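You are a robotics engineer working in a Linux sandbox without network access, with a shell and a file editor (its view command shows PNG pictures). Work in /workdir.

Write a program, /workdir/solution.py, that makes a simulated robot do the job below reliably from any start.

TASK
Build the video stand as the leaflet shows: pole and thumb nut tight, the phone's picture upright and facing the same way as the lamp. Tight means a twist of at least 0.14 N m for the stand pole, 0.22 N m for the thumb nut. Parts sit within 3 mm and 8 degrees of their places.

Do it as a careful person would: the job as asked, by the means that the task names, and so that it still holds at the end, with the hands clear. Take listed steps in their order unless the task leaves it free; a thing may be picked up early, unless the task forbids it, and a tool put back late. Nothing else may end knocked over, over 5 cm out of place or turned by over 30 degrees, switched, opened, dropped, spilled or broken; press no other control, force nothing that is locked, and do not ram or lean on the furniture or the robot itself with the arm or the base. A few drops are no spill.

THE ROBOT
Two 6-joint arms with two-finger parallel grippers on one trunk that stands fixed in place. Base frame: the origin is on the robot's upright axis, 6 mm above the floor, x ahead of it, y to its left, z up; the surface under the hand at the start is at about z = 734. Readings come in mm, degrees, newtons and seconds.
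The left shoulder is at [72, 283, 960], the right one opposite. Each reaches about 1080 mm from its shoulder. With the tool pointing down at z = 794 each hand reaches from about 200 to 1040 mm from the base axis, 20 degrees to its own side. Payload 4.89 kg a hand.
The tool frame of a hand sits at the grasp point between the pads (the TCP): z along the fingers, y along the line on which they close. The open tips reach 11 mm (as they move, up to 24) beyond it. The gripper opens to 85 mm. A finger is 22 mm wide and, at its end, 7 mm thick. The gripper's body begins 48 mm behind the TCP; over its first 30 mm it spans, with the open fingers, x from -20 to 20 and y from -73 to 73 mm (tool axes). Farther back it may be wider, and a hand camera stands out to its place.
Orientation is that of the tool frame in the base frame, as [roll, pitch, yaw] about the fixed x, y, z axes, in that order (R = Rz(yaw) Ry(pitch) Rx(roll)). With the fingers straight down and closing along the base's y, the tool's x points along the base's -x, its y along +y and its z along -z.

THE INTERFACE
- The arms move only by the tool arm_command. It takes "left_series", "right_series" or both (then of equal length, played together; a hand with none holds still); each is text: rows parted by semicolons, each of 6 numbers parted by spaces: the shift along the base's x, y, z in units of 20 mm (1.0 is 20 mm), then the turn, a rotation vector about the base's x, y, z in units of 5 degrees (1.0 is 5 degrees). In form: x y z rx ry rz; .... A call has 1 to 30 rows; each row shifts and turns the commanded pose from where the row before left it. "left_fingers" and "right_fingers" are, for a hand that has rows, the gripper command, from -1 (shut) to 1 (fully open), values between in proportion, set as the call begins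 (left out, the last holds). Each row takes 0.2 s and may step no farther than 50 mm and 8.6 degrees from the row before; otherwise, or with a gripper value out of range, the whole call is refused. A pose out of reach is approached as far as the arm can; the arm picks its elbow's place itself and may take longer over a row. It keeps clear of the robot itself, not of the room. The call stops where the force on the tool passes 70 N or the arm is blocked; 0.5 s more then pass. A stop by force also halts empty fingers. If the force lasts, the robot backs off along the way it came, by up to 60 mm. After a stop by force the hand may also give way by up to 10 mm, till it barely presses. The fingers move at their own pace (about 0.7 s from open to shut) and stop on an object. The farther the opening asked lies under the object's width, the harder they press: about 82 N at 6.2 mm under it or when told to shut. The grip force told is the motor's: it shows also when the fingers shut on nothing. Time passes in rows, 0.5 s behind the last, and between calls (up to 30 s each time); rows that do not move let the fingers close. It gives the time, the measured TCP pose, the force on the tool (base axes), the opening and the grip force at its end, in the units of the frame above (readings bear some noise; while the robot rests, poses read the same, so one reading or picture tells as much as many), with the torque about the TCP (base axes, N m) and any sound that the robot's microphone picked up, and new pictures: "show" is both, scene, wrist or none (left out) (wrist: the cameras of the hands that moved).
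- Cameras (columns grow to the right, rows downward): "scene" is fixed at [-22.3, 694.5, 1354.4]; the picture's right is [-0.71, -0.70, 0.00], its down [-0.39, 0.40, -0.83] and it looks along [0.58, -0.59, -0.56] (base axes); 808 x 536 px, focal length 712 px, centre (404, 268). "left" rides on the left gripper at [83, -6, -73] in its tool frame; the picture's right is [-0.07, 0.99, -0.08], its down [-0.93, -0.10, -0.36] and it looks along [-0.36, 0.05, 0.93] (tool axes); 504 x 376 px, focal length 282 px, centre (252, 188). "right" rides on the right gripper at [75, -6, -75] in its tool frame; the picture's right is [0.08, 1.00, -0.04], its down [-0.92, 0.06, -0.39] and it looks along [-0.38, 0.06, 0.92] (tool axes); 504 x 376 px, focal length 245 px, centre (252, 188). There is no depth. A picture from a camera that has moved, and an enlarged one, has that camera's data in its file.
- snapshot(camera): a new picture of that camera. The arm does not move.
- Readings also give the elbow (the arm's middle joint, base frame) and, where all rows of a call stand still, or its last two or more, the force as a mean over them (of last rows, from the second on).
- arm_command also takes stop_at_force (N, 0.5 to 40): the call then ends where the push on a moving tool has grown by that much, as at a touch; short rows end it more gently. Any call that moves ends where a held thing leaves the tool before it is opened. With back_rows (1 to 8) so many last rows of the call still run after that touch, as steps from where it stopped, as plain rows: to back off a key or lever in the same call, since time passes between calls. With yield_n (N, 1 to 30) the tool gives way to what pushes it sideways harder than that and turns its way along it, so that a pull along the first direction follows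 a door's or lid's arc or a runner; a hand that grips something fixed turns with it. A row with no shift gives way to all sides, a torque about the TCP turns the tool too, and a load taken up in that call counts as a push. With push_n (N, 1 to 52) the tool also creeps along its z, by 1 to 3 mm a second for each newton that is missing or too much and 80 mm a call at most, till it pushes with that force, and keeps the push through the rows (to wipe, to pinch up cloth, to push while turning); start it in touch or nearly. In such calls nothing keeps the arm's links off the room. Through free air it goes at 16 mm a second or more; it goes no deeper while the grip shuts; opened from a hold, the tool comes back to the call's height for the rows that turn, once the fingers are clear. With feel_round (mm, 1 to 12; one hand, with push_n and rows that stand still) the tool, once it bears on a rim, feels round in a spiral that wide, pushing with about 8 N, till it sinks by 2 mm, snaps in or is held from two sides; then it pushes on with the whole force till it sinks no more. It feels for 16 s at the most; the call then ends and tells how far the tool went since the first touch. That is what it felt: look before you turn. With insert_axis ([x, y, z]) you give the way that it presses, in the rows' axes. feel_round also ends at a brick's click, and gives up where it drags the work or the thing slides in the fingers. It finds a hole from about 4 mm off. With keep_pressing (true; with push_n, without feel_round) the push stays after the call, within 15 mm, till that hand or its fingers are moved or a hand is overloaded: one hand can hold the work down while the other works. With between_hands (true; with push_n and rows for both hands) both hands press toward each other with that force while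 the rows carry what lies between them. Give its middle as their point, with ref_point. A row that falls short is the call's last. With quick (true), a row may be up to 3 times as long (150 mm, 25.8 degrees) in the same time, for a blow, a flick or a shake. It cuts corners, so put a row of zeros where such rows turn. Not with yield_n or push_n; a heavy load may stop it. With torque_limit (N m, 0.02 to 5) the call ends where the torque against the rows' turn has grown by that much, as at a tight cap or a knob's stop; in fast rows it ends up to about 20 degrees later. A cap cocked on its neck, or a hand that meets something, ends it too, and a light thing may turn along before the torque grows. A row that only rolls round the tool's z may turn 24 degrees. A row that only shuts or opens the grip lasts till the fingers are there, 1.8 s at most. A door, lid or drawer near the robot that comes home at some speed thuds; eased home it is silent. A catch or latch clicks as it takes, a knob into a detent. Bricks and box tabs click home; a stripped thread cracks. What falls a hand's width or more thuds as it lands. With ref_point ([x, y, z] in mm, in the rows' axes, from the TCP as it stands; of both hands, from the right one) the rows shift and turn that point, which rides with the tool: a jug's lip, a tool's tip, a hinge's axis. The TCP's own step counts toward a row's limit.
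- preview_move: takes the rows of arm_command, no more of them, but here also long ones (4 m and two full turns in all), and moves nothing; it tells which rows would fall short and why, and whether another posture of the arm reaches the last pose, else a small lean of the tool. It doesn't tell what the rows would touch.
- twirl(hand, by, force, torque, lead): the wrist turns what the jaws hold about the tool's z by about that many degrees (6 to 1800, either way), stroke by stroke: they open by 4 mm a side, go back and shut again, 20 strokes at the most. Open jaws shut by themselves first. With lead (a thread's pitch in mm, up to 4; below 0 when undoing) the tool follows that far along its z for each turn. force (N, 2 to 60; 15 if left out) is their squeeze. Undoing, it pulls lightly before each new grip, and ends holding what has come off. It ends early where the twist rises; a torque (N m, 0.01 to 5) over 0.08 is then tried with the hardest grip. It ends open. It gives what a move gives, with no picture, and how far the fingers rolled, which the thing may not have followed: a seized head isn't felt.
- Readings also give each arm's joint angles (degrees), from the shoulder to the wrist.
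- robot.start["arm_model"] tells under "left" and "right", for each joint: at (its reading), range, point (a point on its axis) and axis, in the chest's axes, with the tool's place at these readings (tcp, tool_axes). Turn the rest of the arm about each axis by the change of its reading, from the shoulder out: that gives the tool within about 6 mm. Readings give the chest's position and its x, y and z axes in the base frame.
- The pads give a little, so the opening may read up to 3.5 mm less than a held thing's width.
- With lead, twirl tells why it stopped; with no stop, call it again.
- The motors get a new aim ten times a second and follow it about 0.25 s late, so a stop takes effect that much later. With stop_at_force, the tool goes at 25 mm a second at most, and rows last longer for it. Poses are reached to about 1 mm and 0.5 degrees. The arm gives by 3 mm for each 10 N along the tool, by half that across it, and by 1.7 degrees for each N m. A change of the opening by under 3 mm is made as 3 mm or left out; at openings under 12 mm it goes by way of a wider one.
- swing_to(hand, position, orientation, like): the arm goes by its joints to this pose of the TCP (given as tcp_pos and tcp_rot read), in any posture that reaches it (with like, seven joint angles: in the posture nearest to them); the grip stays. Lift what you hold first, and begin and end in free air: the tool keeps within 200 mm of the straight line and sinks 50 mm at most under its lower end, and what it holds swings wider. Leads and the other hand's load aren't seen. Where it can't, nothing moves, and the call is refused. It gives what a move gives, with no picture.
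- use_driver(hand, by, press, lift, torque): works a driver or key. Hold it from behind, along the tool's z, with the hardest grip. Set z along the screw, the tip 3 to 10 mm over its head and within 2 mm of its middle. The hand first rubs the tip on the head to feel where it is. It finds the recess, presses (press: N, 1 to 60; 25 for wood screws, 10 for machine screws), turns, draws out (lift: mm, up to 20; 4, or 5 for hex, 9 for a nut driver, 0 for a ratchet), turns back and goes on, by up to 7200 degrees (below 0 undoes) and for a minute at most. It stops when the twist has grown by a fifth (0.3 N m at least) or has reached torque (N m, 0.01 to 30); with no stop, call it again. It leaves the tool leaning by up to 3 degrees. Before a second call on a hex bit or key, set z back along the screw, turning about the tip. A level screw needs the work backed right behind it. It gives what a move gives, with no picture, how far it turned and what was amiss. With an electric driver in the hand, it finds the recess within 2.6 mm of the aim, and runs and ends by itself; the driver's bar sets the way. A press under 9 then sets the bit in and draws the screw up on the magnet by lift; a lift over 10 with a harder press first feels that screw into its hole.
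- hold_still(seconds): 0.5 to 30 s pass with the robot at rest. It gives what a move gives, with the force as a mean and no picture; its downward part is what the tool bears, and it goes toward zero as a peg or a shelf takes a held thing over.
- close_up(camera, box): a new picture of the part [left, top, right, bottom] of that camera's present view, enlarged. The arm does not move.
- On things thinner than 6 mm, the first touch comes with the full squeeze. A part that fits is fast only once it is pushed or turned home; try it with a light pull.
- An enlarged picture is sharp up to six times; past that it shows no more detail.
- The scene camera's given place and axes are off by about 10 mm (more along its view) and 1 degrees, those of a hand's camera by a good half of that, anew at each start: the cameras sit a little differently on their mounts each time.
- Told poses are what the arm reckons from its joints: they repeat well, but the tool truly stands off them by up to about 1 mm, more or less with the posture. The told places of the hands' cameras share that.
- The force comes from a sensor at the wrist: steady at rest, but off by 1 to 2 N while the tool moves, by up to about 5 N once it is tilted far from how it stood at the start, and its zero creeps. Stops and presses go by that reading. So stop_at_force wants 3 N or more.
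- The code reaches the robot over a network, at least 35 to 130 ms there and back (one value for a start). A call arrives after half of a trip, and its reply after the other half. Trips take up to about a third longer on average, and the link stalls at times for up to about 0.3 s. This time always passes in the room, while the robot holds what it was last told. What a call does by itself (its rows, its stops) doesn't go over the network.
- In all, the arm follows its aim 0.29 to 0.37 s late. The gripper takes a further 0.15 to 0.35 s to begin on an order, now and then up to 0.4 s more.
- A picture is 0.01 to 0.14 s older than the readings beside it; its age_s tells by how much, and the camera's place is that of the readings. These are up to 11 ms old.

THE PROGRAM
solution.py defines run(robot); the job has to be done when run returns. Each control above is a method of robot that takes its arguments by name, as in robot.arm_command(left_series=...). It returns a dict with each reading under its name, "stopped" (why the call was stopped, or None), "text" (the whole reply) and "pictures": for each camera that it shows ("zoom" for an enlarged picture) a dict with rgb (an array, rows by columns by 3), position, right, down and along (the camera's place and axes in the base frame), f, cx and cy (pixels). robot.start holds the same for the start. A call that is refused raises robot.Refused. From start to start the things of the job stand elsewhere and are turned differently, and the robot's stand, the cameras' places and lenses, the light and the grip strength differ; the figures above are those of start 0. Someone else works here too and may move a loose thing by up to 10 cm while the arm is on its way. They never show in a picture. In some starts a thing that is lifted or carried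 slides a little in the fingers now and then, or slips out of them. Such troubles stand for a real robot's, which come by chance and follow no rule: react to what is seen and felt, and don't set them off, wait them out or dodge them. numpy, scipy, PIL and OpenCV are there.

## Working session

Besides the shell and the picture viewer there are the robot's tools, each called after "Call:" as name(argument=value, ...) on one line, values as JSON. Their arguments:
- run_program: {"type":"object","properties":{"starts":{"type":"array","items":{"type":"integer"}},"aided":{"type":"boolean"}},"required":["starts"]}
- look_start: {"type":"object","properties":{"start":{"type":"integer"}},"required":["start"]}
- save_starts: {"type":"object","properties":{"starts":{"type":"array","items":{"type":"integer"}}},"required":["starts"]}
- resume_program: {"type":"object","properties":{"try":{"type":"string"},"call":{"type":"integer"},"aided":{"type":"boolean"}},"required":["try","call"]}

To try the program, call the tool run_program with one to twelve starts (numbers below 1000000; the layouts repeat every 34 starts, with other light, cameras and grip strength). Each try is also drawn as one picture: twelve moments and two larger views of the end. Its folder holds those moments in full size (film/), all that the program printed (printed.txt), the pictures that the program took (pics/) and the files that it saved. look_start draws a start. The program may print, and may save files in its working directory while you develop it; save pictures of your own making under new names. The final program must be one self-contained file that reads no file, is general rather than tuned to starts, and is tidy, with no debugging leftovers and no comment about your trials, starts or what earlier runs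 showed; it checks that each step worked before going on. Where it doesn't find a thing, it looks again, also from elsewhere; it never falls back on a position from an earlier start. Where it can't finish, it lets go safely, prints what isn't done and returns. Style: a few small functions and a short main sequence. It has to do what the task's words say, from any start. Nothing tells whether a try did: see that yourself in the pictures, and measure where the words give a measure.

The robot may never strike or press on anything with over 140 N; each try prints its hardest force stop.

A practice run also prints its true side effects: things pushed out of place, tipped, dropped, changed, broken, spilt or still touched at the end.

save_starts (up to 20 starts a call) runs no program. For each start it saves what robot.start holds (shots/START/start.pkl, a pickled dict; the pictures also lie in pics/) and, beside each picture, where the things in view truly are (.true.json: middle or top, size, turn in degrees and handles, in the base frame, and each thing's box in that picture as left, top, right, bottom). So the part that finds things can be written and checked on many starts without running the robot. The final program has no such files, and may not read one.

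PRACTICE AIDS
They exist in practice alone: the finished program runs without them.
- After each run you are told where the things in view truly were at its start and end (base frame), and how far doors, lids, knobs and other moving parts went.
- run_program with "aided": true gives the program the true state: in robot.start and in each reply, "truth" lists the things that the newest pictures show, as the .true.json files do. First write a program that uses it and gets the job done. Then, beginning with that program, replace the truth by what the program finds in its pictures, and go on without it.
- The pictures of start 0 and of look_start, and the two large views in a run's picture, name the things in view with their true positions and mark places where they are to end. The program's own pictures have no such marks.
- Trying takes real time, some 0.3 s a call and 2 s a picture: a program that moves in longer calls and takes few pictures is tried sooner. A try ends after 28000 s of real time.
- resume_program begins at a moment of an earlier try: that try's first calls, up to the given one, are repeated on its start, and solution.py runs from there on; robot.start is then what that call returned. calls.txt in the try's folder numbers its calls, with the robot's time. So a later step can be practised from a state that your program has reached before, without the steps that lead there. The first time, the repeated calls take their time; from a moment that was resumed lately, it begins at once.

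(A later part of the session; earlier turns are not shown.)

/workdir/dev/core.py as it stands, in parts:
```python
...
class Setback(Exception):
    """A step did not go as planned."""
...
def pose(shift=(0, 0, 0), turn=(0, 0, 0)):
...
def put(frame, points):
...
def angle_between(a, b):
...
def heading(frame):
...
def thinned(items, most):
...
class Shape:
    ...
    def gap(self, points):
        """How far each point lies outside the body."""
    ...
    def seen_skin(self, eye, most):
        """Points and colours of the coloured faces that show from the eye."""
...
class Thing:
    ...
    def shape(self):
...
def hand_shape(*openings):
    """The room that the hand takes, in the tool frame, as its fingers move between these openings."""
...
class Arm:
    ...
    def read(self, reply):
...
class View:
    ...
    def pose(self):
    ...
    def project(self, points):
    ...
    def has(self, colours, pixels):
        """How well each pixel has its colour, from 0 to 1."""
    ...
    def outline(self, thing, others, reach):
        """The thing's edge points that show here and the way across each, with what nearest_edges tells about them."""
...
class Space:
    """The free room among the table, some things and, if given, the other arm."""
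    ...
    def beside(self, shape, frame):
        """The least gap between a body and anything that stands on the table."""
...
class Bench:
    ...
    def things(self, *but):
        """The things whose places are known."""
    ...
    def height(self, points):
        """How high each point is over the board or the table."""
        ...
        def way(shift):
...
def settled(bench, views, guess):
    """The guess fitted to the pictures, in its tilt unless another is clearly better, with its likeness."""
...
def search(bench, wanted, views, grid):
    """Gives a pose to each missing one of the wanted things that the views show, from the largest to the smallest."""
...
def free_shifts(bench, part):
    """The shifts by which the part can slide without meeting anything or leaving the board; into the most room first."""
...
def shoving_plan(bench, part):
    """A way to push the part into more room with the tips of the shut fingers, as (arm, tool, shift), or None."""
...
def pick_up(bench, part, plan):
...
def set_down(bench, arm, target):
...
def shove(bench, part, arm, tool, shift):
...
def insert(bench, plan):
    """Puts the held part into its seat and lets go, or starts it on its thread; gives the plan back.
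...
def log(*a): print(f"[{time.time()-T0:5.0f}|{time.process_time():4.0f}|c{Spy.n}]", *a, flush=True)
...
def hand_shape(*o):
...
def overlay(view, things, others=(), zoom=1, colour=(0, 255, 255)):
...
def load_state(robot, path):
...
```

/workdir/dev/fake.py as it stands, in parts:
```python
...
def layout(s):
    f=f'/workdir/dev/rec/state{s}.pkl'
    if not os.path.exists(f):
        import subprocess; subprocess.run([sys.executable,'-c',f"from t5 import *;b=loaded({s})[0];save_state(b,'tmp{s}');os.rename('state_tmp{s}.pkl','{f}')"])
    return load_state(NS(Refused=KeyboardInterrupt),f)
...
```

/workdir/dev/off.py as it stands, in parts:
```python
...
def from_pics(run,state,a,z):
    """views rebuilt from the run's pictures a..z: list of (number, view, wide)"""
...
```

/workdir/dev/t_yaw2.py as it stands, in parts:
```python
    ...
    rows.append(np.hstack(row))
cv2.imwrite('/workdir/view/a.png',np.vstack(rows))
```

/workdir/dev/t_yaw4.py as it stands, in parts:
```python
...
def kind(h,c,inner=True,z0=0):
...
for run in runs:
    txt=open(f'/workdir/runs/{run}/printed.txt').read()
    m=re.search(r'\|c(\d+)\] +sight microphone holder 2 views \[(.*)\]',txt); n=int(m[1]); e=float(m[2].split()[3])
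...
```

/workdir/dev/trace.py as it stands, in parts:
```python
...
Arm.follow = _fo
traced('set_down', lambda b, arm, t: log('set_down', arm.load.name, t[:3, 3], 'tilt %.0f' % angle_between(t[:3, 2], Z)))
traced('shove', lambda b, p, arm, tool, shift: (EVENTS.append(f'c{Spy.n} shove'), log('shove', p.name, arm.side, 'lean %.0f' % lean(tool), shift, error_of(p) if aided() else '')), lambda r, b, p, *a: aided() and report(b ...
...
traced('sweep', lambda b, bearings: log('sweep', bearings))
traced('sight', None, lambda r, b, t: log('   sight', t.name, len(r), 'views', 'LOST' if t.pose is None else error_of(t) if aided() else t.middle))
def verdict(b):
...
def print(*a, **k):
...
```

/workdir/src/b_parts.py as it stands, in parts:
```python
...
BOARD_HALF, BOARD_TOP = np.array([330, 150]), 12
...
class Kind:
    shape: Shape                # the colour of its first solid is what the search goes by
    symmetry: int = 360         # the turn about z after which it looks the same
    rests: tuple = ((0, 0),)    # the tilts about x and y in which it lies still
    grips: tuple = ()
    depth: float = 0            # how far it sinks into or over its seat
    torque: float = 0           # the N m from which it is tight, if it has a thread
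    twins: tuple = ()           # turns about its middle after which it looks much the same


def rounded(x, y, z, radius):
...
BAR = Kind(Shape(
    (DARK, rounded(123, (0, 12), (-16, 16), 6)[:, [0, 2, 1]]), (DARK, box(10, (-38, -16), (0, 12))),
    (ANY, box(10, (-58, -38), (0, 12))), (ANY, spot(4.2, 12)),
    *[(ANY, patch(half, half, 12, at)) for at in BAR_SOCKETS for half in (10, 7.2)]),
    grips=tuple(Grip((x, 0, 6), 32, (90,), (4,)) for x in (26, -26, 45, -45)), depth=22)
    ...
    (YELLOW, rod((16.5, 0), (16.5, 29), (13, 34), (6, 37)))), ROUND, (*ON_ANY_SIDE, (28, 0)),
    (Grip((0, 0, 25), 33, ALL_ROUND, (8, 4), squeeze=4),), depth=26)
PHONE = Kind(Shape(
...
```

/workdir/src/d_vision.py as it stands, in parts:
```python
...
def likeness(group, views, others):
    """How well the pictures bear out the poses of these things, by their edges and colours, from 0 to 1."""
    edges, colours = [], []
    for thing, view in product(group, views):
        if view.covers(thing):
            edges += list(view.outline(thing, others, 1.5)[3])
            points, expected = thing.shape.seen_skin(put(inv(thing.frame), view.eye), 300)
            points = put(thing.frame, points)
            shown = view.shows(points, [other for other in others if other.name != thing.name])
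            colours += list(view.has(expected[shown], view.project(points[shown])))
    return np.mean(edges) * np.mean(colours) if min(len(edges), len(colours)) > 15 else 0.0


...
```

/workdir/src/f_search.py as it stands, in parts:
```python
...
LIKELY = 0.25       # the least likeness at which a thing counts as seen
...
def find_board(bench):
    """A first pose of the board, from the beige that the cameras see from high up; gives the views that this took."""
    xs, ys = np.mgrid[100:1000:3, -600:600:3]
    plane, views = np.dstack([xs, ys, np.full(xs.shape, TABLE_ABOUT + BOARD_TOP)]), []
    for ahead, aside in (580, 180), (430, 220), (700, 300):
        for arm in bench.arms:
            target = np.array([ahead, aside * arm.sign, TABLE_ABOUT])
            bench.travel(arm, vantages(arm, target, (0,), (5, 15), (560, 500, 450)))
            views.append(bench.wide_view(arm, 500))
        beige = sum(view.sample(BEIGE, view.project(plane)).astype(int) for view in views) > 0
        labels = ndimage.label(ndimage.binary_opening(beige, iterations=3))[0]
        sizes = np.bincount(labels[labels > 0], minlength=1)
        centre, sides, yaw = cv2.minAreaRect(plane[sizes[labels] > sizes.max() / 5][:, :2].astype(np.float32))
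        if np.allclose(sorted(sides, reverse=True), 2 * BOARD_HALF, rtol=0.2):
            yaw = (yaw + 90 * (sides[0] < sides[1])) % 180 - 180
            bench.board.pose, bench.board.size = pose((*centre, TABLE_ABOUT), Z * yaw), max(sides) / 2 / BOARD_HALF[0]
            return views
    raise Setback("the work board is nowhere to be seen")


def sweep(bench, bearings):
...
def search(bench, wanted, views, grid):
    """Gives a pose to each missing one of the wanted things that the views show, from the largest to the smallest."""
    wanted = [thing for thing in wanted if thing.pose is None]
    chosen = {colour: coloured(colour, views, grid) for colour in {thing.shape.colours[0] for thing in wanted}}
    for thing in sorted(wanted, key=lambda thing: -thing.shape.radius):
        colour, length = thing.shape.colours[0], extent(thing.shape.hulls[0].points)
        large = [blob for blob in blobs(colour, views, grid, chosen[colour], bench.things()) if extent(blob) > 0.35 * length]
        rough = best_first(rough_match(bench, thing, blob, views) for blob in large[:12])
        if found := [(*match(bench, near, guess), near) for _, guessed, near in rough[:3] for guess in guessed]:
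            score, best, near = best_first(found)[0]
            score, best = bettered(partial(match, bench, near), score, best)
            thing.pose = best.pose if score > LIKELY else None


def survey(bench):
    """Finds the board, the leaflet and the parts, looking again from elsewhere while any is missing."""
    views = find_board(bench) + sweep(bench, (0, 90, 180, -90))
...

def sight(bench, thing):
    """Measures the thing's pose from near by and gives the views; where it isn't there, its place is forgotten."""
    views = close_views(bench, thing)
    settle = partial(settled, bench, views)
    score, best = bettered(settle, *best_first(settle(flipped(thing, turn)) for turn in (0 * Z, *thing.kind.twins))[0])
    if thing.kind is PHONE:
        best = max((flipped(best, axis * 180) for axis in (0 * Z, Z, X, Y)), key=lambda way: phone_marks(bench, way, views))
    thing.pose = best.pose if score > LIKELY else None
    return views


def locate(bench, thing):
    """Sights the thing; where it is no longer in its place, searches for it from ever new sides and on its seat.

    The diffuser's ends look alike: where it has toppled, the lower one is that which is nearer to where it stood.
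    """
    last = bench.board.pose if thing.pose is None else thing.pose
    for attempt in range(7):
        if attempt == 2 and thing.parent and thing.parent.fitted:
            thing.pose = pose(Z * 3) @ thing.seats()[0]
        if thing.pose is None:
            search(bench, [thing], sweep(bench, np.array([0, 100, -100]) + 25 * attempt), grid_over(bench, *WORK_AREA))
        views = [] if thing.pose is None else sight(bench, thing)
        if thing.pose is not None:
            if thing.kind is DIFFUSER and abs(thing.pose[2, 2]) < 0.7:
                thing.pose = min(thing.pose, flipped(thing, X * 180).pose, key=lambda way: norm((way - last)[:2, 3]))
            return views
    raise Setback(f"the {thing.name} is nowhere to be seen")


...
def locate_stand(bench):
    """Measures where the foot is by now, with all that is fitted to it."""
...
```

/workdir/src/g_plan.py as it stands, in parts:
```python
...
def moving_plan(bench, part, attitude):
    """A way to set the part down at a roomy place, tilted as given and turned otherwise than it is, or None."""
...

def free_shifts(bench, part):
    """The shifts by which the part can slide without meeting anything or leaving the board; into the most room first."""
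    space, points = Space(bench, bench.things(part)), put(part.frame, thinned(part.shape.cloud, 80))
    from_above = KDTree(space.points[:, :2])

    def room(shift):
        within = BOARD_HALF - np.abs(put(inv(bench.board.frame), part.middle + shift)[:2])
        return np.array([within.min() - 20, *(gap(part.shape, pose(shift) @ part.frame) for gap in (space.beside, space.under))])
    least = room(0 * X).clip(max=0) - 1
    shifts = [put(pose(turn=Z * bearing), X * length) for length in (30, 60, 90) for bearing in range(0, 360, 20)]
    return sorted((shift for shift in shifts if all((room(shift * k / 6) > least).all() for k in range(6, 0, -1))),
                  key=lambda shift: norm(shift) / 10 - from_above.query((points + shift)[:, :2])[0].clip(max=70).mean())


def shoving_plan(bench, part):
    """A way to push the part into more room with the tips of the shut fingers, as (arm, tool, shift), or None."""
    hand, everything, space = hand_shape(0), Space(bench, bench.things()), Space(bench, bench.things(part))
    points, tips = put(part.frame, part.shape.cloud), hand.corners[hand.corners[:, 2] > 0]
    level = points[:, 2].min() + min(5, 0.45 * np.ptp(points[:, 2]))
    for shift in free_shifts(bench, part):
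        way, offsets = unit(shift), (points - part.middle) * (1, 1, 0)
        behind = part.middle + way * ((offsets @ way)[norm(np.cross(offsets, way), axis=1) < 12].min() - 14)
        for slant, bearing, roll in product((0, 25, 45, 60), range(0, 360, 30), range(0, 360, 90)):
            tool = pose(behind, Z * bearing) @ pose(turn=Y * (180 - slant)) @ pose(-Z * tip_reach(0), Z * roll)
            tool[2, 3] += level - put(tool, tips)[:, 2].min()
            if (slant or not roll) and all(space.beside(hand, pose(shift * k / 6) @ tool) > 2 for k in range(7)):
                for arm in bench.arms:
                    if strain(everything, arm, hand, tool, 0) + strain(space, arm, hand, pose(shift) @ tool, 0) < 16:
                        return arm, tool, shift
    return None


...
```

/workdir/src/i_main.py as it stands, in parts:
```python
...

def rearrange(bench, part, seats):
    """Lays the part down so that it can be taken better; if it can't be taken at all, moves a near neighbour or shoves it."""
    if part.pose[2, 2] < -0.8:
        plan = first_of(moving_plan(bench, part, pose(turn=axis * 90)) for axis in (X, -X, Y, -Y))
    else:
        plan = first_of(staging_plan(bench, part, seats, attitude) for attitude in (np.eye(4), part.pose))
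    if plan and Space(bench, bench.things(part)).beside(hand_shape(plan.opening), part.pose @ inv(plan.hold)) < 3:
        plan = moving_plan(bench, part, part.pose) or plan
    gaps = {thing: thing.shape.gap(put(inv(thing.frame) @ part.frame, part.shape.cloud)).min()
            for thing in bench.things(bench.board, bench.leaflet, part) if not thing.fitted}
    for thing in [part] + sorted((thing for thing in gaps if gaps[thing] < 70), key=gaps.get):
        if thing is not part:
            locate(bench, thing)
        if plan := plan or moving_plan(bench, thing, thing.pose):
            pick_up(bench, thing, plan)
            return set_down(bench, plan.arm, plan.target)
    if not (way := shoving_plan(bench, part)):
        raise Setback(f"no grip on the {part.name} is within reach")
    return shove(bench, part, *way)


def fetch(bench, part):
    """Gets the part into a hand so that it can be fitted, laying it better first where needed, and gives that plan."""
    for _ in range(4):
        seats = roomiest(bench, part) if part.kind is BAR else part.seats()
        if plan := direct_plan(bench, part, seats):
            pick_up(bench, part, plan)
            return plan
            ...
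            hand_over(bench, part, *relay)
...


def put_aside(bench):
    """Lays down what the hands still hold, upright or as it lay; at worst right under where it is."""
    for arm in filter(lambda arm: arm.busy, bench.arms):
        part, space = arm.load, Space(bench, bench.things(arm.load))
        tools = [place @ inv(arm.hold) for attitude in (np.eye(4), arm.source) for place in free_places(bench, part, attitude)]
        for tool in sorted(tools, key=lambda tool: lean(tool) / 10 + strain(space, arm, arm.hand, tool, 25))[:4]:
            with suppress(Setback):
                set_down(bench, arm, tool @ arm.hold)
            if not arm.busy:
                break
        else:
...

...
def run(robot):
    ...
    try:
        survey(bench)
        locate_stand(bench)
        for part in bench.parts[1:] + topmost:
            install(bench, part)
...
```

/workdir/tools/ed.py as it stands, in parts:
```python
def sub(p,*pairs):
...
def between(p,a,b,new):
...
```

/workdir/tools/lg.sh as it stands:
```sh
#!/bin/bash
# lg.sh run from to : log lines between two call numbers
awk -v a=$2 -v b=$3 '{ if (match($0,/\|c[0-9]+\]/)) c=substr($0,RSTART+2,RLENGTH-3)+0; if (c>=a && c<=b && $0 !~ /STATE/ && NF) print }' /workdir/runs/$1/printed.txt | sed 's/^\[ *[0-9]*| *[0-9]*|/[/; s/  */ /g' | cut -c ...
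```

Call:
run_program(starts=[24,25,26,27,28], aided=true)

```text
start 24: the program ran to its end; ended at 1512 s after 733 calls; force stops 0; side effects: none; picture: runs/038_start24/film.png
truly, at the start (base frame, mm): stand foot middle [628.0, -7.0, 760.0], turned -88.0 degrees; cross bar middle [480.0, 3.0, 753.0], turned -89.0 degrees; riser middle [651.0, 163.0, 766.0], turned 114.0 degrees; riser middle [680.0, -218.0, 755.0], turned 54.0 degrees; phone cradle middle [758.0, -18.0, 751.0], turned -104.0 degrees; demo phone middle [593.0, -225.0, 777.0], turned 81.0 degrees; video lamp middle [561.0, 348.0, 764.0], turned 116.0 degrees; amber diffuser middle [439.0, -130.0, 774.0], turned -102.0 degrees; lamp battery middle [355.0, -248.0, 763.0], turned 21.0 degrees; microphone holder middle [605.0, -375.0, 749.0], turned 172.0 degrees; microphone middle [568.0, -290.0, 778.0], turned -136.0 degrees; windscreen middle [710.0, -307.0, 753.0]; stand pole middle [573.0, 243.0, 760.0], turned 164.0 degrees; thumb nut middle [626.0, 105.0, 755.0], turned -50.0 degrees; video stand leaflet middle [928.0, -112.0, 869.0], turned -99.0 degrees; beige work board middle [571.0, 2.0, 748.0], turned -102.0 degrees
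truly, at the end (base frame, mm): stand foot middle [628.0, -7.0, 760.0], turned -90.0 degrees; cross bar middle [611.0, 2.0, 825.0], turned -119.0 degrees; riser middle [581.0, -94.0, 838.0], turned 151.0 degrees; riser middle [676.0, 78.0, 838.0], turned 61.0 degrees; phone cradle middle [589.0, 14.0, 835.0], turned -119.0 degrees; demo phone middle [589.0, 14.0, 866.0], turned -119.0 degrees; video lamp middle [680.0, 76.0, 874.0], turned -119.0 degrees; amber diffuser middle [670.0, 82.0, 888.0], turned -119.0 degrees; lamp battery middle [688.0, 71.0, 888.0], turned 61.0 degrees; microphone holder middle [581.0, -94.0, 863.0], turned -121.0 degrees; microphone middle [581.0, -94.0, 892.0], turned -130.0 degrees; windscreen middle [581.0, -94.0, 916.0]; stand pole middle [628.0, -7.0, 802.0], turned -125.0 degrees; thumb nut middle [628.0, -7.0, 838.0], turned 162.0 degrees
.5 -1.1  0.   5.2]
[ 2064| 209|c722]    fit sits windscreen 0.52 moved [-0. -0.  0.] [-0.1  0.  -1.1] microphone 0.38 moved [ 0.2 -0.5 -1. ] [ 0.  -0.   0.4]
The windscreen is in its place.
[ 2064| 209|c722] ===== demo phone
[ 2064| 209|c722] STATE demo_phone_again
[ 2074| 210|c728]    sight demo phone 2 views [ 0.2 -0.1  0.1  0.   0. ]
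[ 2075| 211|c728]    fit sits demo phone 0.50 moved [-0.3  0.5 -0.1] [0.6 0.4 0.1] phone cradle 0.49 moved [ 0.7 -0.4  1.3] [-0.   0.  -0.2]
The demo phone is in its place.
The video stand is built.
------------------------------------------------------------------------------------------------------------------------------------------------------------------------------------------------------------------------------------------------------------------------------------------------------------------------------------------------------------------------------------------------------------------------------------------------------------------------------------------------------------------------------------------------------------------------------------------------------------------------------------------------------------------------------------------------------------------------------------------------------------------------------------------------------------------------------------------------------------------------------------------------------------------------------------------------------------------------------------------------------------------------------------------------------------------------------------------------------------------------------------------------------------------------------------------------------------------------------------------------------------------------------------------------------------------------------------------------------------------------------------------------------------------------------------------------------------------------------------------------------------------------------------------------------------------------------------------------------------------------------------------------------------------------------------------------------------------------------------------------------------------------------------------------------------------------------------------------------------------------
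[ 2083| 211|c733] VERDICT OK | yaw 0 yaw 0 turns [-90.0, -125.0, 162.0] were [[-90.0, -125.0, 162.0]]
EVENTS c539 the amber diffuser slipped out of the fingers.

start 25: the program ran to its end; ended at 1629 s after 719 calls; force stops 0; side effects: none; picture: runs/038_start25/film.png
truly, at the start (base frame, mm): stand foot middle [522.0, 146.0, 763.0], turned -90.0 degrees; cross bar middle [384.0, 134.0, 756.0], turned -78.0 degrees; riser middle [275.0, 459.0, 757.0], turned -148.0 degrees; riser middle [367.0, -95.0, 769.0], turned 158.0 degrees; phone cradle middle [520.0, 299.0, 765.0], turned 107.0 degrees; demo phone middle [580.0, -43.0, 780.0], turned 101.0 degrees; video lamp middle [582.0, 485.0, 756.0], turned 167.0 degrees; amber diffuser middle [380.0, -20.0, 777.0], turned -79.0 degrees; lamp battery middle [630.0, -31.0, 777.0], turned -101.0 degrees; microphone holder middle [449.0, -217.0, 755.0], turned 31.0 degrees; microphone middle [566.0, -180.0, 769.0], turned -44.0 degrees; windscreen middle [588.0, 118.0, 767.0]; stand pole middle [257.0, 267.0, 755.0], turned 155.0 degrees; thumb nut middle [348.0, 382.0, 757.0], turned -92.0 degrees; video stand leaflet middle [780.0, 207.0, 871.0], turned -84.0 degrees; beige work board middle [451.0, 155.0, 751.0], turned -79.0 degrees
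truly, at the end (base frame, mm): stand foot middle [524.0, 149.0, 763.0], turned -72.0 degrees; cross bar middle [519.0, 130.0, 828.0], turned -15.0 degrees; riser middle [429.0, 174.0, 842.0], turned 165.0 degrees; riser middle [620.0, 124.0, 842.0], turned 167.0 degrees; phone cradle middle [513.0, 105.0, 838.0], turned 165.0 degrees; demo phone middle [580.0, -43.0, 780.0], turned 101.0 degrees; video lamp middle [430.0, 178.0, 878.0], turned -14.0 degrees; amber diffuser middle [427.0, 166.0, 891.0], turned -14.0 degrees; lamp battery middle [433.0, 187.0, 892.0], turned -14.0 degrees; microphone holder middle [620.0, 124.0, 866.0], turned 75.0 degrees; microphone middle [621.0, 124.0, 896.0], turned -38.0 degrees; windscreen middle [588.0, 117.0, 767.0]; stand pole middle [524.0, 149.0, 805.0], turned -83.0 degrees; thumb nut middle [524.0, 149.0, 841.0], turned -72.0 degrees
---------------------------------------------------------------------------------------------------------------------------------------------------------------------------------------------------------------------------------------------------------------------------------------------------------------------------------------------------------------------------------------------------------------------------------------------------------------------------------------------------------------------------------------------------------------------------------------------------------------------------------------------------------------------------------------------------------------------------------------------------------------------------------------------------------------------------------------------------------------------------------------------------------------------------------------------------------------------------------------------------------------------------------------------------------------------------------------------------------------------------------------------------------------------------------------------------------------------------------------------------------------------------------------------------------------------------------------------------------------------------------------------------------------------------------------------------------------------------------------------------------------------------------------------------------------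-----------------------------------------------------------------------------------------------------------------------------------------------------------------------------------------------------------------------------------------------------------------------------
[ 2143| 322|c719] VERDICT BAD ['windscreen', 'demo phone', 'demo phone yaw'] | creen 155.3/0 phone 185.7/0 yaw 1 yaw 116 turns [-72.0, -83.0, -72.0] were [[-72.0, -84.0, -72.0]]
EVENTS c591 no grip on the windscreen is within reach. c604 no grip on the windscreen is within reach. c618 no grip on the windscreen is within reach. c631 no grip on the windscreen is within reach. c644 no grip on the windscreen is within reach. c657 no grip on the windscreen is within reach. c670 no grip on the windscreen is within reach. c683 no grip on the windscreen is within reach. c696 no grip on the windscreen is within reach. c709 no grip on the windscreen is within reach. c715 Stopped: the windscreen could not be fitted. Not fitted:

start 26: the program ran to its end; ended at 1349 s after 646 calls; force stops 0; side effects: none; picture: runs/038_start26/film.png
truly, at the start (base frame, mm): stand foot middle [651.0, 21.0, 758.0], turned -100.0 degrees; cross bar middle [530.0, 31.0, 751.0], turned 35.0 degrees; riser middle [587.0, -224.0, 764.0], turned 103.0 degrees; riser middle [464.0, -344.0, 753.0], turned -172.0 degrees; phone cradle middle [790.0, 175.0, 749.0], turned 62.0 degrees; demo phone middle [657.0, -192.0, 775.0], turned 82.0 degrees; video lamp middle [587.0, 366.0, 757.0], turned 62.0 degrees; amber diffuser middle [478.0, -107.0, 772.0], turned -98.0 degrees; lamp battery middle [539.0, -217.0, 772.0], turned -21.0 degrees; microphone holder middle [435.0, -247.0, 761.0], turned 40.0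 degrees; microphone middle [505.0, 302.0, 775.0], turned -90.0 degrees; windscreen middle [780.0, -154.0, 751.0]; stand pole middle [596.0, 260.0, 757.0], turned -51.0 degrees; thumb nut middle [637.0, 129.0, 753.0], turned 82.0 degrees; beige work board middle [599.0, 33.0, 746.0], turned -98.0 degrees
truly, at the end (base frame, mm): stand foot middle [652.0, 18.0, 758.0], turned -88.0 degrees; cross bar middle [644.0, 1.0, 822.0], turned -28.0 degrees; riser middle [739.0, -27.0, 835.0], turned 62.0 degrees; riser middle [567.0, 64.0, 835.0], turned -117.0 degrees; phone cradle middle [632.0, -20.0, 832.0], turned -27.0 degrees; demo phone middle [632.0, -20.0, 863.0], turned -27.0 degrees; video lamp middle [569.0, 67.0, 871.0], turned -27.0 degrees; amber diffuser middle [564.0, 57.0, 884.0], turned 152.0 degrees; lamp battery middle [573.0, 76.0, 885.0], turned -27.0 degrees; microphone holder middle [739.0, -27.0, 859.0], turned 60.0 degrees; microphone middle [739.0, -27.0, 889.0], turned -88.0 degrees; windscreen middle [739.0, -27.0, 912.0]; stand pole middle [652.0, 18.0, 799.0], turned -177.0 degrees; thumb nut middle [652.0, 18.0, 835.0], turned 172.0 degrees
72|c636]    sight windscreen 2 views [-0.4 -0.1 -0.2  0.   0. ]
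[ 1905| 173|c636]    fit sits windscreen 0.49 moved [-0.6 -0.4 -0.1] [-1.8  3.   0.9] microphone 0.59 moved [-0.6 -0.2 -0.2] [ 0.   0.  -0.7]
The windscreen is in its place.
[ 1905| 173|c636] ===== demo phone
[ 1905| 173|c636] STATE demo_phone_again
[ 1912| 173|c642]    sight demo phone 2 views [-0.6  0.  -0.3 -0.1  0. ]
[ 1913| 174|c642]    fit sits demo phone 0.53 moved [-0.5 -0.7 -0.2] [-1.   0.6 -0. ] phone cradle 0.44 moved [-0.3 -0.7  0.4] [-0.  -0.   1.2]
The demo phone is in its place.
The video stand is built.
------------------------------------------------------------------------------------------------------------------------------------------------------------------------------------------------------------------------------------------------------------------------------------------------------------------------------------------------------------------------------------------------------------------------------------------------------------------------------------------------------------------------------------------------------------------------------------------------------------------------------------------------------------------------------------------------------------------------------------------------------------------------------------------------------------------------------------------------------------------------------------------------------------------------------------------------------------------------------------------------------------------------------------------------------------------------------------------------------------------------------------------------------------------------------------------------------------------------------------------------------------------------------------------------------------------------------------------------------------------------------------------------------------------------------------------------------------------------------------------------------------------------------------------------------------------------------------------------------------------------------------------------------------------------------------------------------------------------------------------------------------------------------------------------------------------------------------------------------------------------
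[ 1918| 174|c646] VERDICT OK | yaw 1 yaw 1 turns [-88.0, -177.0, 172.0] were [[-88.0, -177.0, 172.0]]
EVENTS

start 27: the program ran to its end; ended at 1674 s after 858 calls; force stops 0; side effects: none; picture: runs/038_start27/film.png
truly, at the start (base frame, mm): stand foot middle [463.0, -125.0, 757.0], turned -122.0 degrees; cross bar middle [348.0, -69.0, 749.0], turned -108.0 degrees; riser middle [294.0, 237.0, 751.0], turned -21.0 degrees; riser middle [261.0, 30.0, 751.0], turned -144.0 degrees; phone cradle middle [388.0, 222.0, 758.0], turned 50.0 degrees; demo phone middle [465.0, -306.0, 773.0], turned 82.0 degrees; video lamp middle [269.0, 119.0, 756.0], turned 60.0 degrees; amber diffuser middle [309.0, -231.0, 770.0], turned -96.0 degrees; lamp battery middle [598.0, -240.0, 759.0], turned 92.0 degrees; microphone holder middle [573.0, -316.0, 749.0], turned 59.0 degrees; microphone middle [426.0, -409.0, 763.0], turned 178.0 degrees; windscreen middle [415.0, -330.0, 762.0]; stand pole middle [636.0, 63.0, 744.0], turned -61.0 degrees; thumb nut middle [479.0, 70.0, 751.0], turned -112.0 degrees; beige work board middle [425.0, -86.0, 745.0], turned -96.0 degrees; video stand leaflet middle [795.0, -129.0, 865.0], turned -95.0 degrees
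truly, at the end (base frame, mm): stand foot middle [463.0, -122.0, 757.0], turned -110.0 degrees; cross bar middle [448.0, -109.0, 821.0], turned -130.0 degrees; riser middle [400.0, -196.0, 834.0], turned -40.0 degrees; riser middle [525.0, -45.0, 834.0], turned -130.0 degrees; phone cradle middle [428.0, -93.0, 831.0], turned 50.0 degrees; demo phone middle [465.0, -306.0, 773.0], turned 82.0 degrees; video lamp middle [528.0, -48.0, 870.0], turned -129.0 degrees; amber diffuser middle [519.0, -40.0, 884.0], turned -129.0 degrees; lamp battery middle [535.0, -54.0, 884.0], turned 50.0 degrees; microphone holder middle [401.0, -196.0, 859.0], turned 50.0 degrees; microphone middle [401.0, -197.0, 888.0], turned -177.0 degrees; windscreen middle [415.0, -330.0, 762.0]; stand pole middle [463.0, -122.0, 798.0], turned -169.0 degrees; thumb nut middle [463.0, -122.0, 834.0], turned -65.0 degrees
1937| 196|c717]    sight windscreen 2 views LOST
[ 1937| 196|c717] sweep [100 200   0]
[ 2000| 204|c762]    sight windscreen 2 views LOST
[ 2000| 204|c762] sweep [125 225  25]
[ 2068| 213|c808]    sight windscreen 2 views LOST
[ 2068| 213|c808] sweep [150 250  50]
[ 2135| 220|c854]    sight windscreen 2 views LOST
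Stopped: the windscreen is nowhere to be seen. Not fitted: windscreen, demo phone
------------------------------------------------------------------------------------------------------------------------------------------------------------------------------------------------------------------------------------------------------------------------------------------------------------------------------------------------------------------------------------------------------------------------------------------------------------------------------------------------------------------------------------------------------------------------------------------------------------------------------------------------------------------------------------------------------------------------------------------------------------------------------------------------------------------------------------------------------------------------------------------------------------------------------------------------------------------------------------------------------------------------------------------------------------------------------------------------------------------------------------------------------------------------------------------------------------------------------------------------------------------------------------------------------------------------------------------------------------------------------------------------------------------------------------------------------------------------------------------------------------------------------------------------------------------------------------------------------------------------------------------------------------------------------------------------------------------------------------------------------------------------------------------------------------------------------------------------------------------------
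[ 2142| 221|c858] VERDICT BAD ['windscreen?', 'demo phone', 'demo phone yaw'] | riser 2.0/0 phone 234.0/0 yaw 1 yaw -148 turns [-110.0, -169.0, -65.0] were [[-110.0, -169.0, -65.0]]
EVENTS c364 the lamp's riser is not fast in its place. c854 Stopped: the windscreen is nowhere to be seen. Not fitted:

start 28: the program ran to its end; ended at 1561 s after 723 calls; force stops 0; side effects: none; picture: runs/038_start28/film.png
truly, at the start (base frame, mm): stand foot middle [646.0, -131.0, 771.0], turned -82.0 degrees; cross bar middle [518.0, -116.0, 763.0], turned 91.0 degrees; riser middle [737.0, 162.0, 756.0], turned -10.0 degrees; riser middle [774.0, -160.0, 765.0], turned -29.0 degrees; phone cradle middle [747.0, 54.0, 761.0], turned 90.0 degrees; demo phone middle [690.0, -332.0, 788.0], turned 91.0 degrees; video lamp middle [675.0, 46.0, 786.0], turned 161.0 degrees; amber diffuser middle [511.0, -279.0, 785.0], turned -82.0 degrees; lamp battery middle [550.0, -287.0, 785.0], turned 47.0 degrees; microphone holder middle [601.0, -11.0, 774.0], turned 2.0 degrees; microphone middle [650.0, -473.0, 777.0], turned -137.0 degrees; windscreen middle [568.0, -490.0, 764.0]; stand pole middle [608.0, 147.0, 770.0], turned 55.0 degrees; thumb nut middle [387.0, 141.0, 754.0], turned 101.0 degrees; beige work board middle [592.0, -108.0, 759.0], turned -82.0 degrees; video stand leaflet middle [950.0, -50.0, 879.0], turned -82.0 degrees
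truly, at the end (base frame, mm): stand foot middle [647.0, -133.0, 771.0], turned -71.0 degrees; cross bar middle [644.0, -114.0, 836.0], turned -171.0 degrees; riser middle [745.0, -119.0, 850.0], turned -82.0 degrees; riser middle [549.0, -148.0, 850.0], turned 9.0 degrees; phone cradle middle [640.0, -89.0, 846.0], turned 9.0 degrees; demo phone middle [641.0, -89.0, 878.0], turned -171.0 degrees; video lamp middle [745.0, -123.0, 886.0], turned -172.0 degrees; amber diffuser middle [744.0, -110.0, 900.0], turned 8.0 degrees; lamp battery middle [747.0, -133.0, 901.0], turned 9.0 degrees; microphone holder middle [549.0, -148.0, 875.0], turned 10.0 degrees; microphone middle [549.0, -148.0, 905.0], turned -142.0 degrees; windscreen middle [549.0, -148.0, 929.0]; stand pole middle [647.0, -133.0, 813.0], turned -134.0 degrees; thumb nut middle [647.0, -133.0, 850.0], turned 127.0 degrees
1|c712]    sight windscreen 2 views [-0.9 -0.7  0.   0.   0. ]
[ 2082| 171|c712]    fit sits windscreen 0.47 moved [-0.8 -0.2 -0.3] [-1.6  4.1  0.2] microphone 0.43 moved [ 0.1 -2.9  0.8] [-0.  -0.   0.7]
The windscreen is in its place.
[ 2082| 172|c712] ===== demo phone
[ 2082| 172|c712] STATE demo_phone_again
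[ 2098| 173|c719]    sight demo phone 2 views [ 0.1  0.1 -0.  -0.1  0. ]
[ 2099| 174|c719]    fit sits demo phone 0.54 moved [-0.1  0.4 -0.1] [ 0.6  0.2 -0.1] phone cradle 0.52 moved [ 0.  -0.1 -0.1] [ 0.  -0.   0.1]
The demo phone is in its place.
The video stand is built.
------------------------------------------------------------------------------------------------------------------------------------------------------------------------------------------------------------------------------------------------------------------------------------------------------------------------------------------------------------------------------------------------------------------------------------------------------------------------------------------------------------------------------------------------------------------------------------------------------------------------------------------------------------------------------------------------------------------------------------------------------------------------------------------------------------------------------------------------------------------------------------------------------------------------------------------------------------------------------------------------------------------------------------------------------------------------------------------------------------------------------------------------------------------------------------------------------------------------------------------------------------------------------------------------------------------------------------------------------------------------------------------------------------------------------------------------------------------------------------------------------------------------------------------------------------------------------------------------------------------------------------------------------------------------------------------------------------------------------------------------------------------------------------------------------------------------------------------------------------------------
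[ 2107| 174|c723] VERDICT OK | yaw -1 yaw 0 turns [-71.0, -134.0, 127.0] were [[-71.0, -134.0, 127.0]]
EVENTS
```

```bash
cd /workdir && cat >> dev/off.py <<'EOF'
def pics_of(run,n,k=2):
    """numbers of the first and last of the k pictures that end with call n"""
    calls=[int(l.split()[0]) for l in open(f'/workdir/runs/{run}/calls.txt') if 'close_up' in l]
    nums=sorted(int(f.split('/')[-1].split('_')[0]) for f in glob.glob(f'/workdir/runs/{run}/pics/*_zoom.png'))
    i=calls.index(n)-len(calls); return nums[i-k+1],nums[i]
EOF
grep "sight windscreen" runs/038_start27/printed.txt | head -2;  grep "sight windscreen" runs/038_start25/printed.txt | head -1; cd dev; cat > t_ws.py <<'EOF'
from off import *
import re
row=[]
for run in '038_start27','038_start25':
    n=int(re.search(r'\|c(\d+)\] +sight windscreen',open(f'/workdir/runs/{run}/printed.txt').read())[1])
    b,V=from_pics(run,'windscreen',*pics_of(run,n)); views=[v for _,v,_ in V]; p=b.parts[12]
    s,q=settled(b,views,p); print(run,p.middle,q.middle,'tilt %.0f'%angle_between(q.pose[:3,2],Z),'%.2f'%s,[a.white for a in b.arms])
    for v in views:
        pts,ex=q.shape.seen_skin(put(inv(q.frame),v.eye),300); px=v.project(put(q.frame,pts)); c,r=px.round().astype(int).T
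        hsv=cv2.cvtColor(v.blurred(0.8)+np.float32(4),cv2.COLOR_RGB2HSV)
        print('  ',v.arm.side,'edges %.2f colour %.2f'%(v.outline(q,b.things(),1.5)[3].mean(),v.has(ex,px).mean()),'hsv',np.percentile(hsv[r,c]*(1,100,1),[10,50,90],axis=0).T.ravel(),'p85',np.percentile(hsv[...,2],85))
        row.append(cv2.resize(overlay(v,[q],b.things(),1),(504,376)))
cv2.imwrite('/workdir/view/a.png',np.vstack([np.hstack(row[:2]),np.hstack(row[2:])]))
EOF
python t_ws.py
```

```text
[ 1806| 175|c622]    sight windscreen 2 views LOST
[ 1865| 183|c667]    sight windscreen 2 views LOST
[ 1709| 181|c591]    sight windscreen 2 views [ 1.   1.1 -0.2  0.   0. ]
038_start27 [ 418.9 -328.8  760.7] [ 415.8 -329.8  759.7] tilt 0 0.22 [array([1., 1., 1.]), array([1., 1., 1.])]
   right edges 0.21 colour 0.79 hsv [ 41.3  43.3 168.    7.1  58.2  70.1  41.2  68.  128. ] p85 129.0
   right edges 0.32 colour 0.64 hsv [ 22.4  43.4 173.9  37.   52.1  65.3  61.5 103.  146. ] p85 143.0
038_start25 [588.5 117.3 766.8] [589.  118.1 766.7] tilt 0 0.43 [array([1., 1., 1.]), array([1., 1., 1.])]
   left edges 0.36 colour 0.99 hsv [46.8 48.8 50.7 48.6 62.8 72.2 58.8 80.  92. ] p85 141.0
   left edges 0.48 colour 0.99 hsv [ 46.5  48.5  50.4  49.1  66.2  74.6  58.9  77.5 100. ] p85 173.0
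```

View /workdir/view/a.png

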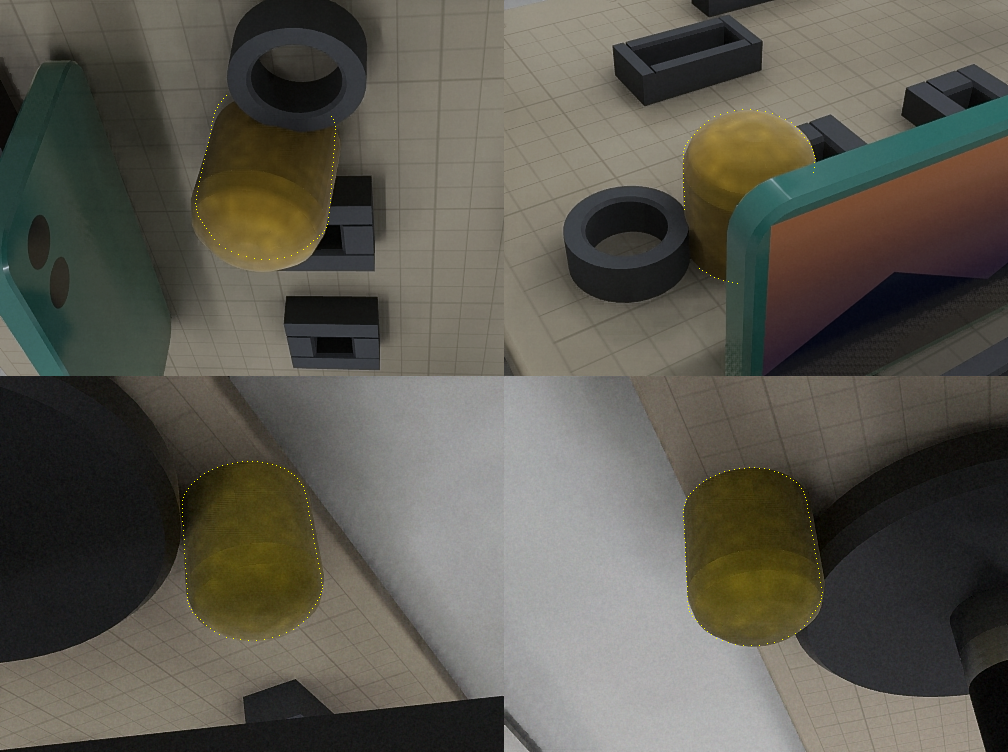

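```bash
cd /workdir && python - <<'EOF'
import re,glob,collections,numpy as np
S=collections.defaultdict(list)
for f in glob.glob('runs/028*/printed.txt')+glob.glob('runs/03[0458]*/printed.txt'):
    for m in re.finditer(r'fit (grasp|measure|sits|locate_bar) (.*)',open(f).read()):
        for i,(n,s) in enumerate(re.findall(r"([a-z' ]+) (\d\.\d\d) moved",m[2])): S[n.strip(),m[1]+'_p'*i].append(float(s))
for n in sorted({k[0] for k in S}): print('%-18s'%n,' '.join('%s %s'%(k[1],'/'.join('%d'%(100*x) for x in sorted(v)[:3]+[np.median(v)])) for k,v in sorted(S.items()) if k[0]==n))
EOF
tools/lg.sh 035_start19 575 785 150 | grep -v "fit worth" | grep -E "windscreen|sweep" | cut -c1-150; tools/lg.sh 038_start27 355 378 190 | grep -v "fit worth"
```

```text
amber diffuser     grasp 22/22/26/61 measure 52/60/62/70 sits 48/50/55/69
cross bar          grasp 5/47/51/56 locate_bar 43/44/45/53 measure 43/46/48/56 measure_p 36/36/37/52 sits 52/52/52/57 sits_p 38/39/40/52
demo phone         grasp 42/47/47/63 measure 31/36/37/45 sits 36/37/39/50
lamp battery       grasp 42/44/47/56 measure 40/49/50/55 sits 56/61/62/68
lamp's riser       grasp 43/47/50/68 measure 37/37/42/54 measure_p 19/24/24/45 sits 31/43/45/56 sits_p 35/35/36/47
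microphone         grasp 51/53/54/64 measure 41/44/45/56 measure_p 12/42/42/47 sits 59/60/61/66 sits_p 35/35/38/48
microphone holder  grasp 0/45/52/56 measure 46/46/46/56 measure_p 39/40/42/50 sits 49/50/52/60 sits_p 38/38/39/49
microphone's riser grasp 47/49/51/69 measure 39/44/47/58 measure_p 35/37/38/51 sits 41/48/49/60 sits_p 30/32/34/48
phone cradle       grasp 43/48/50/64 measure 54/56/56/64 measure_p 30/43/43/48 sits 52/52/53/60 sits_p 27/40/41/48
stand foot         measure_p 56/59/59/68 sits_p 72/72/73/81
stand pole         grasp 18/33/42/55 measure 28/32/32/44 measure_p 40/40/41/47 sits 24/24/25/28 sits_p 40/42/42/50
thumb nut          grasp 52/55/55/65 measure 44/47/49/65 sits 53/61/63/70
video lamp         grasp 2/30/39/46 measure 24/28/33/42 measure_p 37/40/40/46 sits 31/33/36/45 sits_p 22/32/35/44
windscreen         grasp 16/18/18/31 measure 26/27/31/43 sits 28/28/28/47
[c581] sight windscreen 2 views [ 0. -0.7 0. 0. 0. ]
[c582] grasp windscreen right cost 0.9 w 32.8 lean 0/0 err [ 0. -0.7 0. 0. 0. ]
[c586] fit grasp windscreen 0.20 moved [ 0.3 0.3 -1.6] [ 0. -0. 0.6]
[c597] fit measure windscreen 0.27 moved [-0.1 -0.3 0. ] [-0.2 0.4 -2.7] microphone 0.12 moved [ 0.4 -0.9 -2.2] [ 0. 0. -1.2]
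Trying again: the windscreen and its place don't look as they should.
[c597] set_down windscreen [519.7 -41.5 751.7] tilt 0
[c604] fit measure windscreen 0.33 moved [-0. 0.1 0.1] [-0. -0. -0.7]
[c624] sight windscreen 2 views [0.9 0. 0.2 0. 0. ]
[c625] grasp windscreen right cost 1.0 w 32.8 lean 0/0 err [0.9 0. 0.2 0. 0. ]
[c629] fit grasp windscreen 0.29 moved [ 0.4 -0.2 -1.4] [-0. -0. 0.2]
[c640] fit measure windscreen 0.31 moved [ 0.1 -0. 0. ] [ 0.1 -0.2 -0.3] microphone 0.52 moved [-0.3 0. -0.2] [ 0. -0. -0.2]
[c667] fit sits windscreen 0.30 moved [-1. -0.6 -0.2] [-2.7 3.9 -0.6] microphone 0.55 moved [-0.1 0. -0.5] [ 0. -0. -0.]
The windscreen is in its place.
[c714] ===== windscreen
[c721] sight windscreen 2 views LOST
[c721] sweep [ 25 125 -75]
[c766] sight windscreen 2 views [ 0. -0.4 0.6 0. 0. ]
[c766] grasp windscreen right cost 2.1 w 32.8 lean 0/0 err [ 0. -0.4 0.6 0. 0. ]
[c771] fit grasp windscreen 0.16 moved [-0.4 1.6 -0.7] [-0. 0. 0.4]
Trying again: the windscreen is no longer where it was.
[c785] sight windscreen 2 views [ 0. -0.4 0.4 0. 0. ]
[c785] fit sits windscreen 0.29 moved [-0.8 -0.1 -0.1] [-0.9 3.9 0.3] microphone 0.49 moved [ 0.1 -0.5 0.1] [0. 0. 0.]
The windscreen is in its place.
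[c355] fit measure lamp's riser 0.37 moved [-0.2 -0.2 -0.2] [-3. 2.5 1.7] cross bar 0.63 moved [0. 0. 0.] [0. 0. 0.]
[c360] lowered 2.4 d [0.5 0.8 2.4] F [0.1, 1.1, 0.1] M [0.08, -0.12, -0.02] open 18.5 62.5
[c364] fit sits lamp's riser 0.31 moved [0.7 0.2 0.5] [-1.2 0.2 0.5] cross bar 0.59 moved [ 0.2 0.3 -0.2] [ 0. 0. -0.1]
Trying again: the lamp's riser is not fast in its place.
[c371] fit locate_bar cross bar 0.54 moved [1.1 1.1 1.6] [ 0. -0. -0.1]
[c378] sight lamp's riser 2 views [0.2 1.5 4.4 0.1 1. ]
[c378] fit sits lamp's riser 0.51 moved [ 0.3 0.5 -0.1] [ 0.9 -0.4 0.3] cross bar 0.75 moved [-1. -0.6 2.3] [-0. 0. -0.]
The lamp's riser is in its place.
[c378] ===== microphone's riser
```

```bash
cd /workdir && for d in runs/038_*; do s=${d##*start}; cp $d/state_survey.pkl dev/rec/state$s.pkl; done; grep -A1 "===== thumb nut" runs/038_start25/printed.txt | head -1; cd dev; cat > t_shove.py <<'EOF'
from off import *
b=load_state(NS(Refused=KeyboardInterrupt),'/workdir/runs/038_start25/state_thumb_nut.pkl'); print('bar',heading(b.parts[2].pose))
b=load_state(NS(Refused=KeyboardInterrupt),'/workdir/runs/038_start25/state_windscreen.pkl')
p=b.parts[12]; t=time.time(); print(p.middle,put(inv(b.board.frame),p.middle),put(inv(b.parts[2].frame),p.middle),[s[:2].round().tolist() for s in free_shifts(b,p)])
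print(shoving_plan(b,p),time.time()-t)
for s in range(36):
    f=f'/workdir/dev/rec/state{s}.pkl'
    if os.path.exists(f):
        b=load_state(NS(Refused=KeyboardInterrupt),f); c=b.parts[0].middle
        print(s,' '.join('%s %d;'%(q.name[-6:],d) for q in b.parts[3:] if q.pose is not None for d in [norm((q.middle-c)[:2])] if d<135),end=' | ')
EOF
python t_shove.py
```

```text
[  814| 149|c241] ===== thumb nut
bar -11.668082751001684
[588.5 117.3 766.8] [ 66.4 135.8  30.3] [ 73.7 -16.3 -57.8] [[-45.0, -78.0], [-10.0, -59.0], [-30.0, -52.0], [10.0, -59.0], [-5.0, -30.0], [5.0, -30.0], [16.0, -89.0], [-15.0, -26.0]]
None 7.240305662155151
0  riser 111; holder 132; attery 107; | 1 screen 107; | 2  riser 102; | 3 mb nut 114; holder 108; | 4  | 5  | 6  | 7  | 8 holder 120; screen 106; | 9 mb nut 103;  riser 116;  riser 81; cradle 134; | 10  | 11  | 12  riser 90; | 13  riser 89;  riser 104; cradle 127; attery 129; | 14  | 15  | 16  | 17  | 18  | 19  | 20 mb nut 103;  riser 111; | 21 cradle 110; ophone 101; | 22  riser 126; | 23  riser 105; attery 121; | 24 mb nut 112; cradle 130; | 25 screen 71; | 26 mb nut 108; | 27  | 28  riser 131; holder 128; | 33  | 
```

```bash
cd /workdir && python - <<'EOF'
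import sys; sys.path.insert(0,'tools')
from ed import *
between('src/g_plan.py','def free_shifts','def shoving_plan','''def free_shifts(bench, part):
    """The shifts by which the part can slide, clear of other things and of the table's edges; into the most room first."""
    space, points = Space(bench, bench.things(part)), put(part.frame, thinned(part.shape.cloud, 80))
    from_above = KDTree(space.points[:, :2])

    def room(shift):
        inside = BOARD_HALF + (40, 15) - np.abs(put(inv(bench.board.frame), part.middle + shift)[:2] - (0, 35))
        return np.array([*inside, *(gap(part.shape, pose(shift) @ part.frame) for gap in (space.beside, space.under))])

    def cost(shift):
        drop = (bench.height(points + shift) - bench.height(points)).max()
        return 2 * drop + norm(shift) / 10 - from_above.query((points + shift)[:, :2])[0].clip(max=70).mean()
    least = room(0 * X).clip(max=0) - 1
    shifts = [put(pose(turn=Z * bearing), X * length) for length in (30, 60, 90) for bearing in range(0, 360, 20)]
    return sorted((shift for shift in shifts if all((room(shift * k / 6) > least).all() for k in range(6, 0, -1))), key=cost)


''')
sub('src/b_parts.py',('''    twins: tuple = ()           # turns about its middle after which it looks much the same
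''','''    twins: tuple = ()           # turns about its middle after which it looks much the same
    crispness: float = 1        # how clearly its edges show
'''),('(8, 4), squeeze=4),), depth=26)','(8, 4), squeeze=4),), depth=26, crispness=0.7)'))
sub('src/d_vision.py',('edges += list(view.outline(thing, others, 1.5)[3])','edges += list(view.outline(thing, others, 1.5)[3] / thing.kind.crispness)'))
sub('src/f_search.py',('''    thing.pose = best.pose if score > LIKELY else None
    return views


def locate(''','''    thing.pose = best.pose if score > least else None
    return views


def locate('''),('def sight(bench, thing):','def sight(bench, thing, least):'),
('''else sight(bench, thing)
''','''else sight(bench, thing, LIKELY - 0.01 * attempt)
'''),('''            return views
    raise Setback(f"the {thing.name} is nowhere''','''            return views
        for view in views:
            view.arm.barred.append(view.told @ inv(view.arm.mount))
    raise Setback(f"the {thing.name} is nowhere'''))
sub('src/i_main.py',('''def fetch(bench, part):''','''def clear_foot(bench):
    """Moves the loose parts away that lie so near the foot that the bar would shut them in."""
    foot, _, bar, *_ = bench.parts
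    for thing in neighbours(bench, foot, 22):
        if thing is not bar:
            move_away(bench, thing)


def fetch(bench, part):'''),
('''def rearrange(bench''','''def neighbours(bench, part, within):
    """The loose parts near this one, the nearest first."""
    gaps = {thing: thing.shape.gap(put(inv(thing.frame) @ part.frame, part.shape.cloud)).min()
            for thing in bench.things(bench.board, bench.leaflet, part) if not thing.fitted}
    return sorted((thing for thing in gaps if gaps[thing] < within), key=gaps.get)


def move_away(bench, part):
    """Sets the part down at a roomy place; tells whether there was a way."""
    locate(bench, part)
    if plan := moving_plan(bench, part, part.pose):
        pick_up(bench, part, plan)
        set_down(bench, plan.arm, plan.target)
    return bool(plan)


def rearrange(bench'''),
('''            put_aside(bench)
            if fit_part''','''            put_aside(bench)
            locate_stand(bench)
            if part.kind is BAR:
                clear_foot(bench)
            if fit_part'''),
('''        with suppress(Setback):
            put_aside(bench)
        locate_stand(bench)
    raise''','''    raise'''),
('''        survey(bench)
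        locate_stand(bench)
''','''        survey(bench)
'''))
between('src/i_main.py','''    if plan and Space(bench''','''

def clear_foot''','''    if not plan or Space(bench, bench.things(part)).beside(hand_shape(plan.opening), part.pose @ inv(plan.hold)) < 3:
        plan = moving_plan(bench, part, part.pose) or plan
    if plan:
        pick_up(bench, part, plan)
        set_down(bench, plan.arm, plan.target)
    elif not any(move_away(bench, thing) for thing in neighbours(bench, part, 70)):
        if not (way := shoving_plan(bench, part)):
            raise Setback(f"no grip on the {part.name} is within reach")
        shove(bench, part, *way)
''')
sub('dev/trace.py',("lambda r, b, t: log('   sight'","lambda r, b, t, least: log('   sight'"))
EOF
./build.sh dev trace; cd dev; sed -i '6,$d' t_shove.py; python t_shove.py;  timeout 500 ./par.sh fake.py 25 9 13 12 | cut -c1-400
```

```text
bar -11.668082751001684
[588.5 117.3 766.8] [ 66.4 135.8  30.3] [ 73.7 -16.3 -57.8] [[-45.0, -78.0], [-10.0, -59.0], [-30.0, -52.0], [45.0, 78.0], [10.0, -59.0], [-5.0, -30.0], [5.0, -30.0], [16.0, -89.0], [69.0, -58.0], [-15.0, -26.0], [30.0, 52.0], [46.0, -39.0], [56.0, -21.0], [46.0, 39.0], [45.0, -78.0], [60.0, 0.0], [56.0, 21.0], [15.0, -26.0], [30.0, -52.0], [23.0, -19.0], [28.0, -10.0], [15.0, 26.0], [23.0, 19.0], [30.0, 0.0], [28.0, 10.0]]
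None 11.52605128288269
25: d pole l1.8 16/16 DOWN l12.1 46/60 DOWN l0.1 0/0 14s; ss bar l0.4 0/0(creen) DOWN l0.7 0/0; | faults 0
13: ss bar r0.3 0/0(riser) DOWN l2.1 0/0; attery r13.3 45/45; | faults 0
9: d pole l7.9 21/21 DOWN l7.0 45/45 DOWN l0.3 0/0 11s; ss bar l0.7 0/0(riser) DOWN r1.2 0/0; | faults 0
12: | faults 0
```

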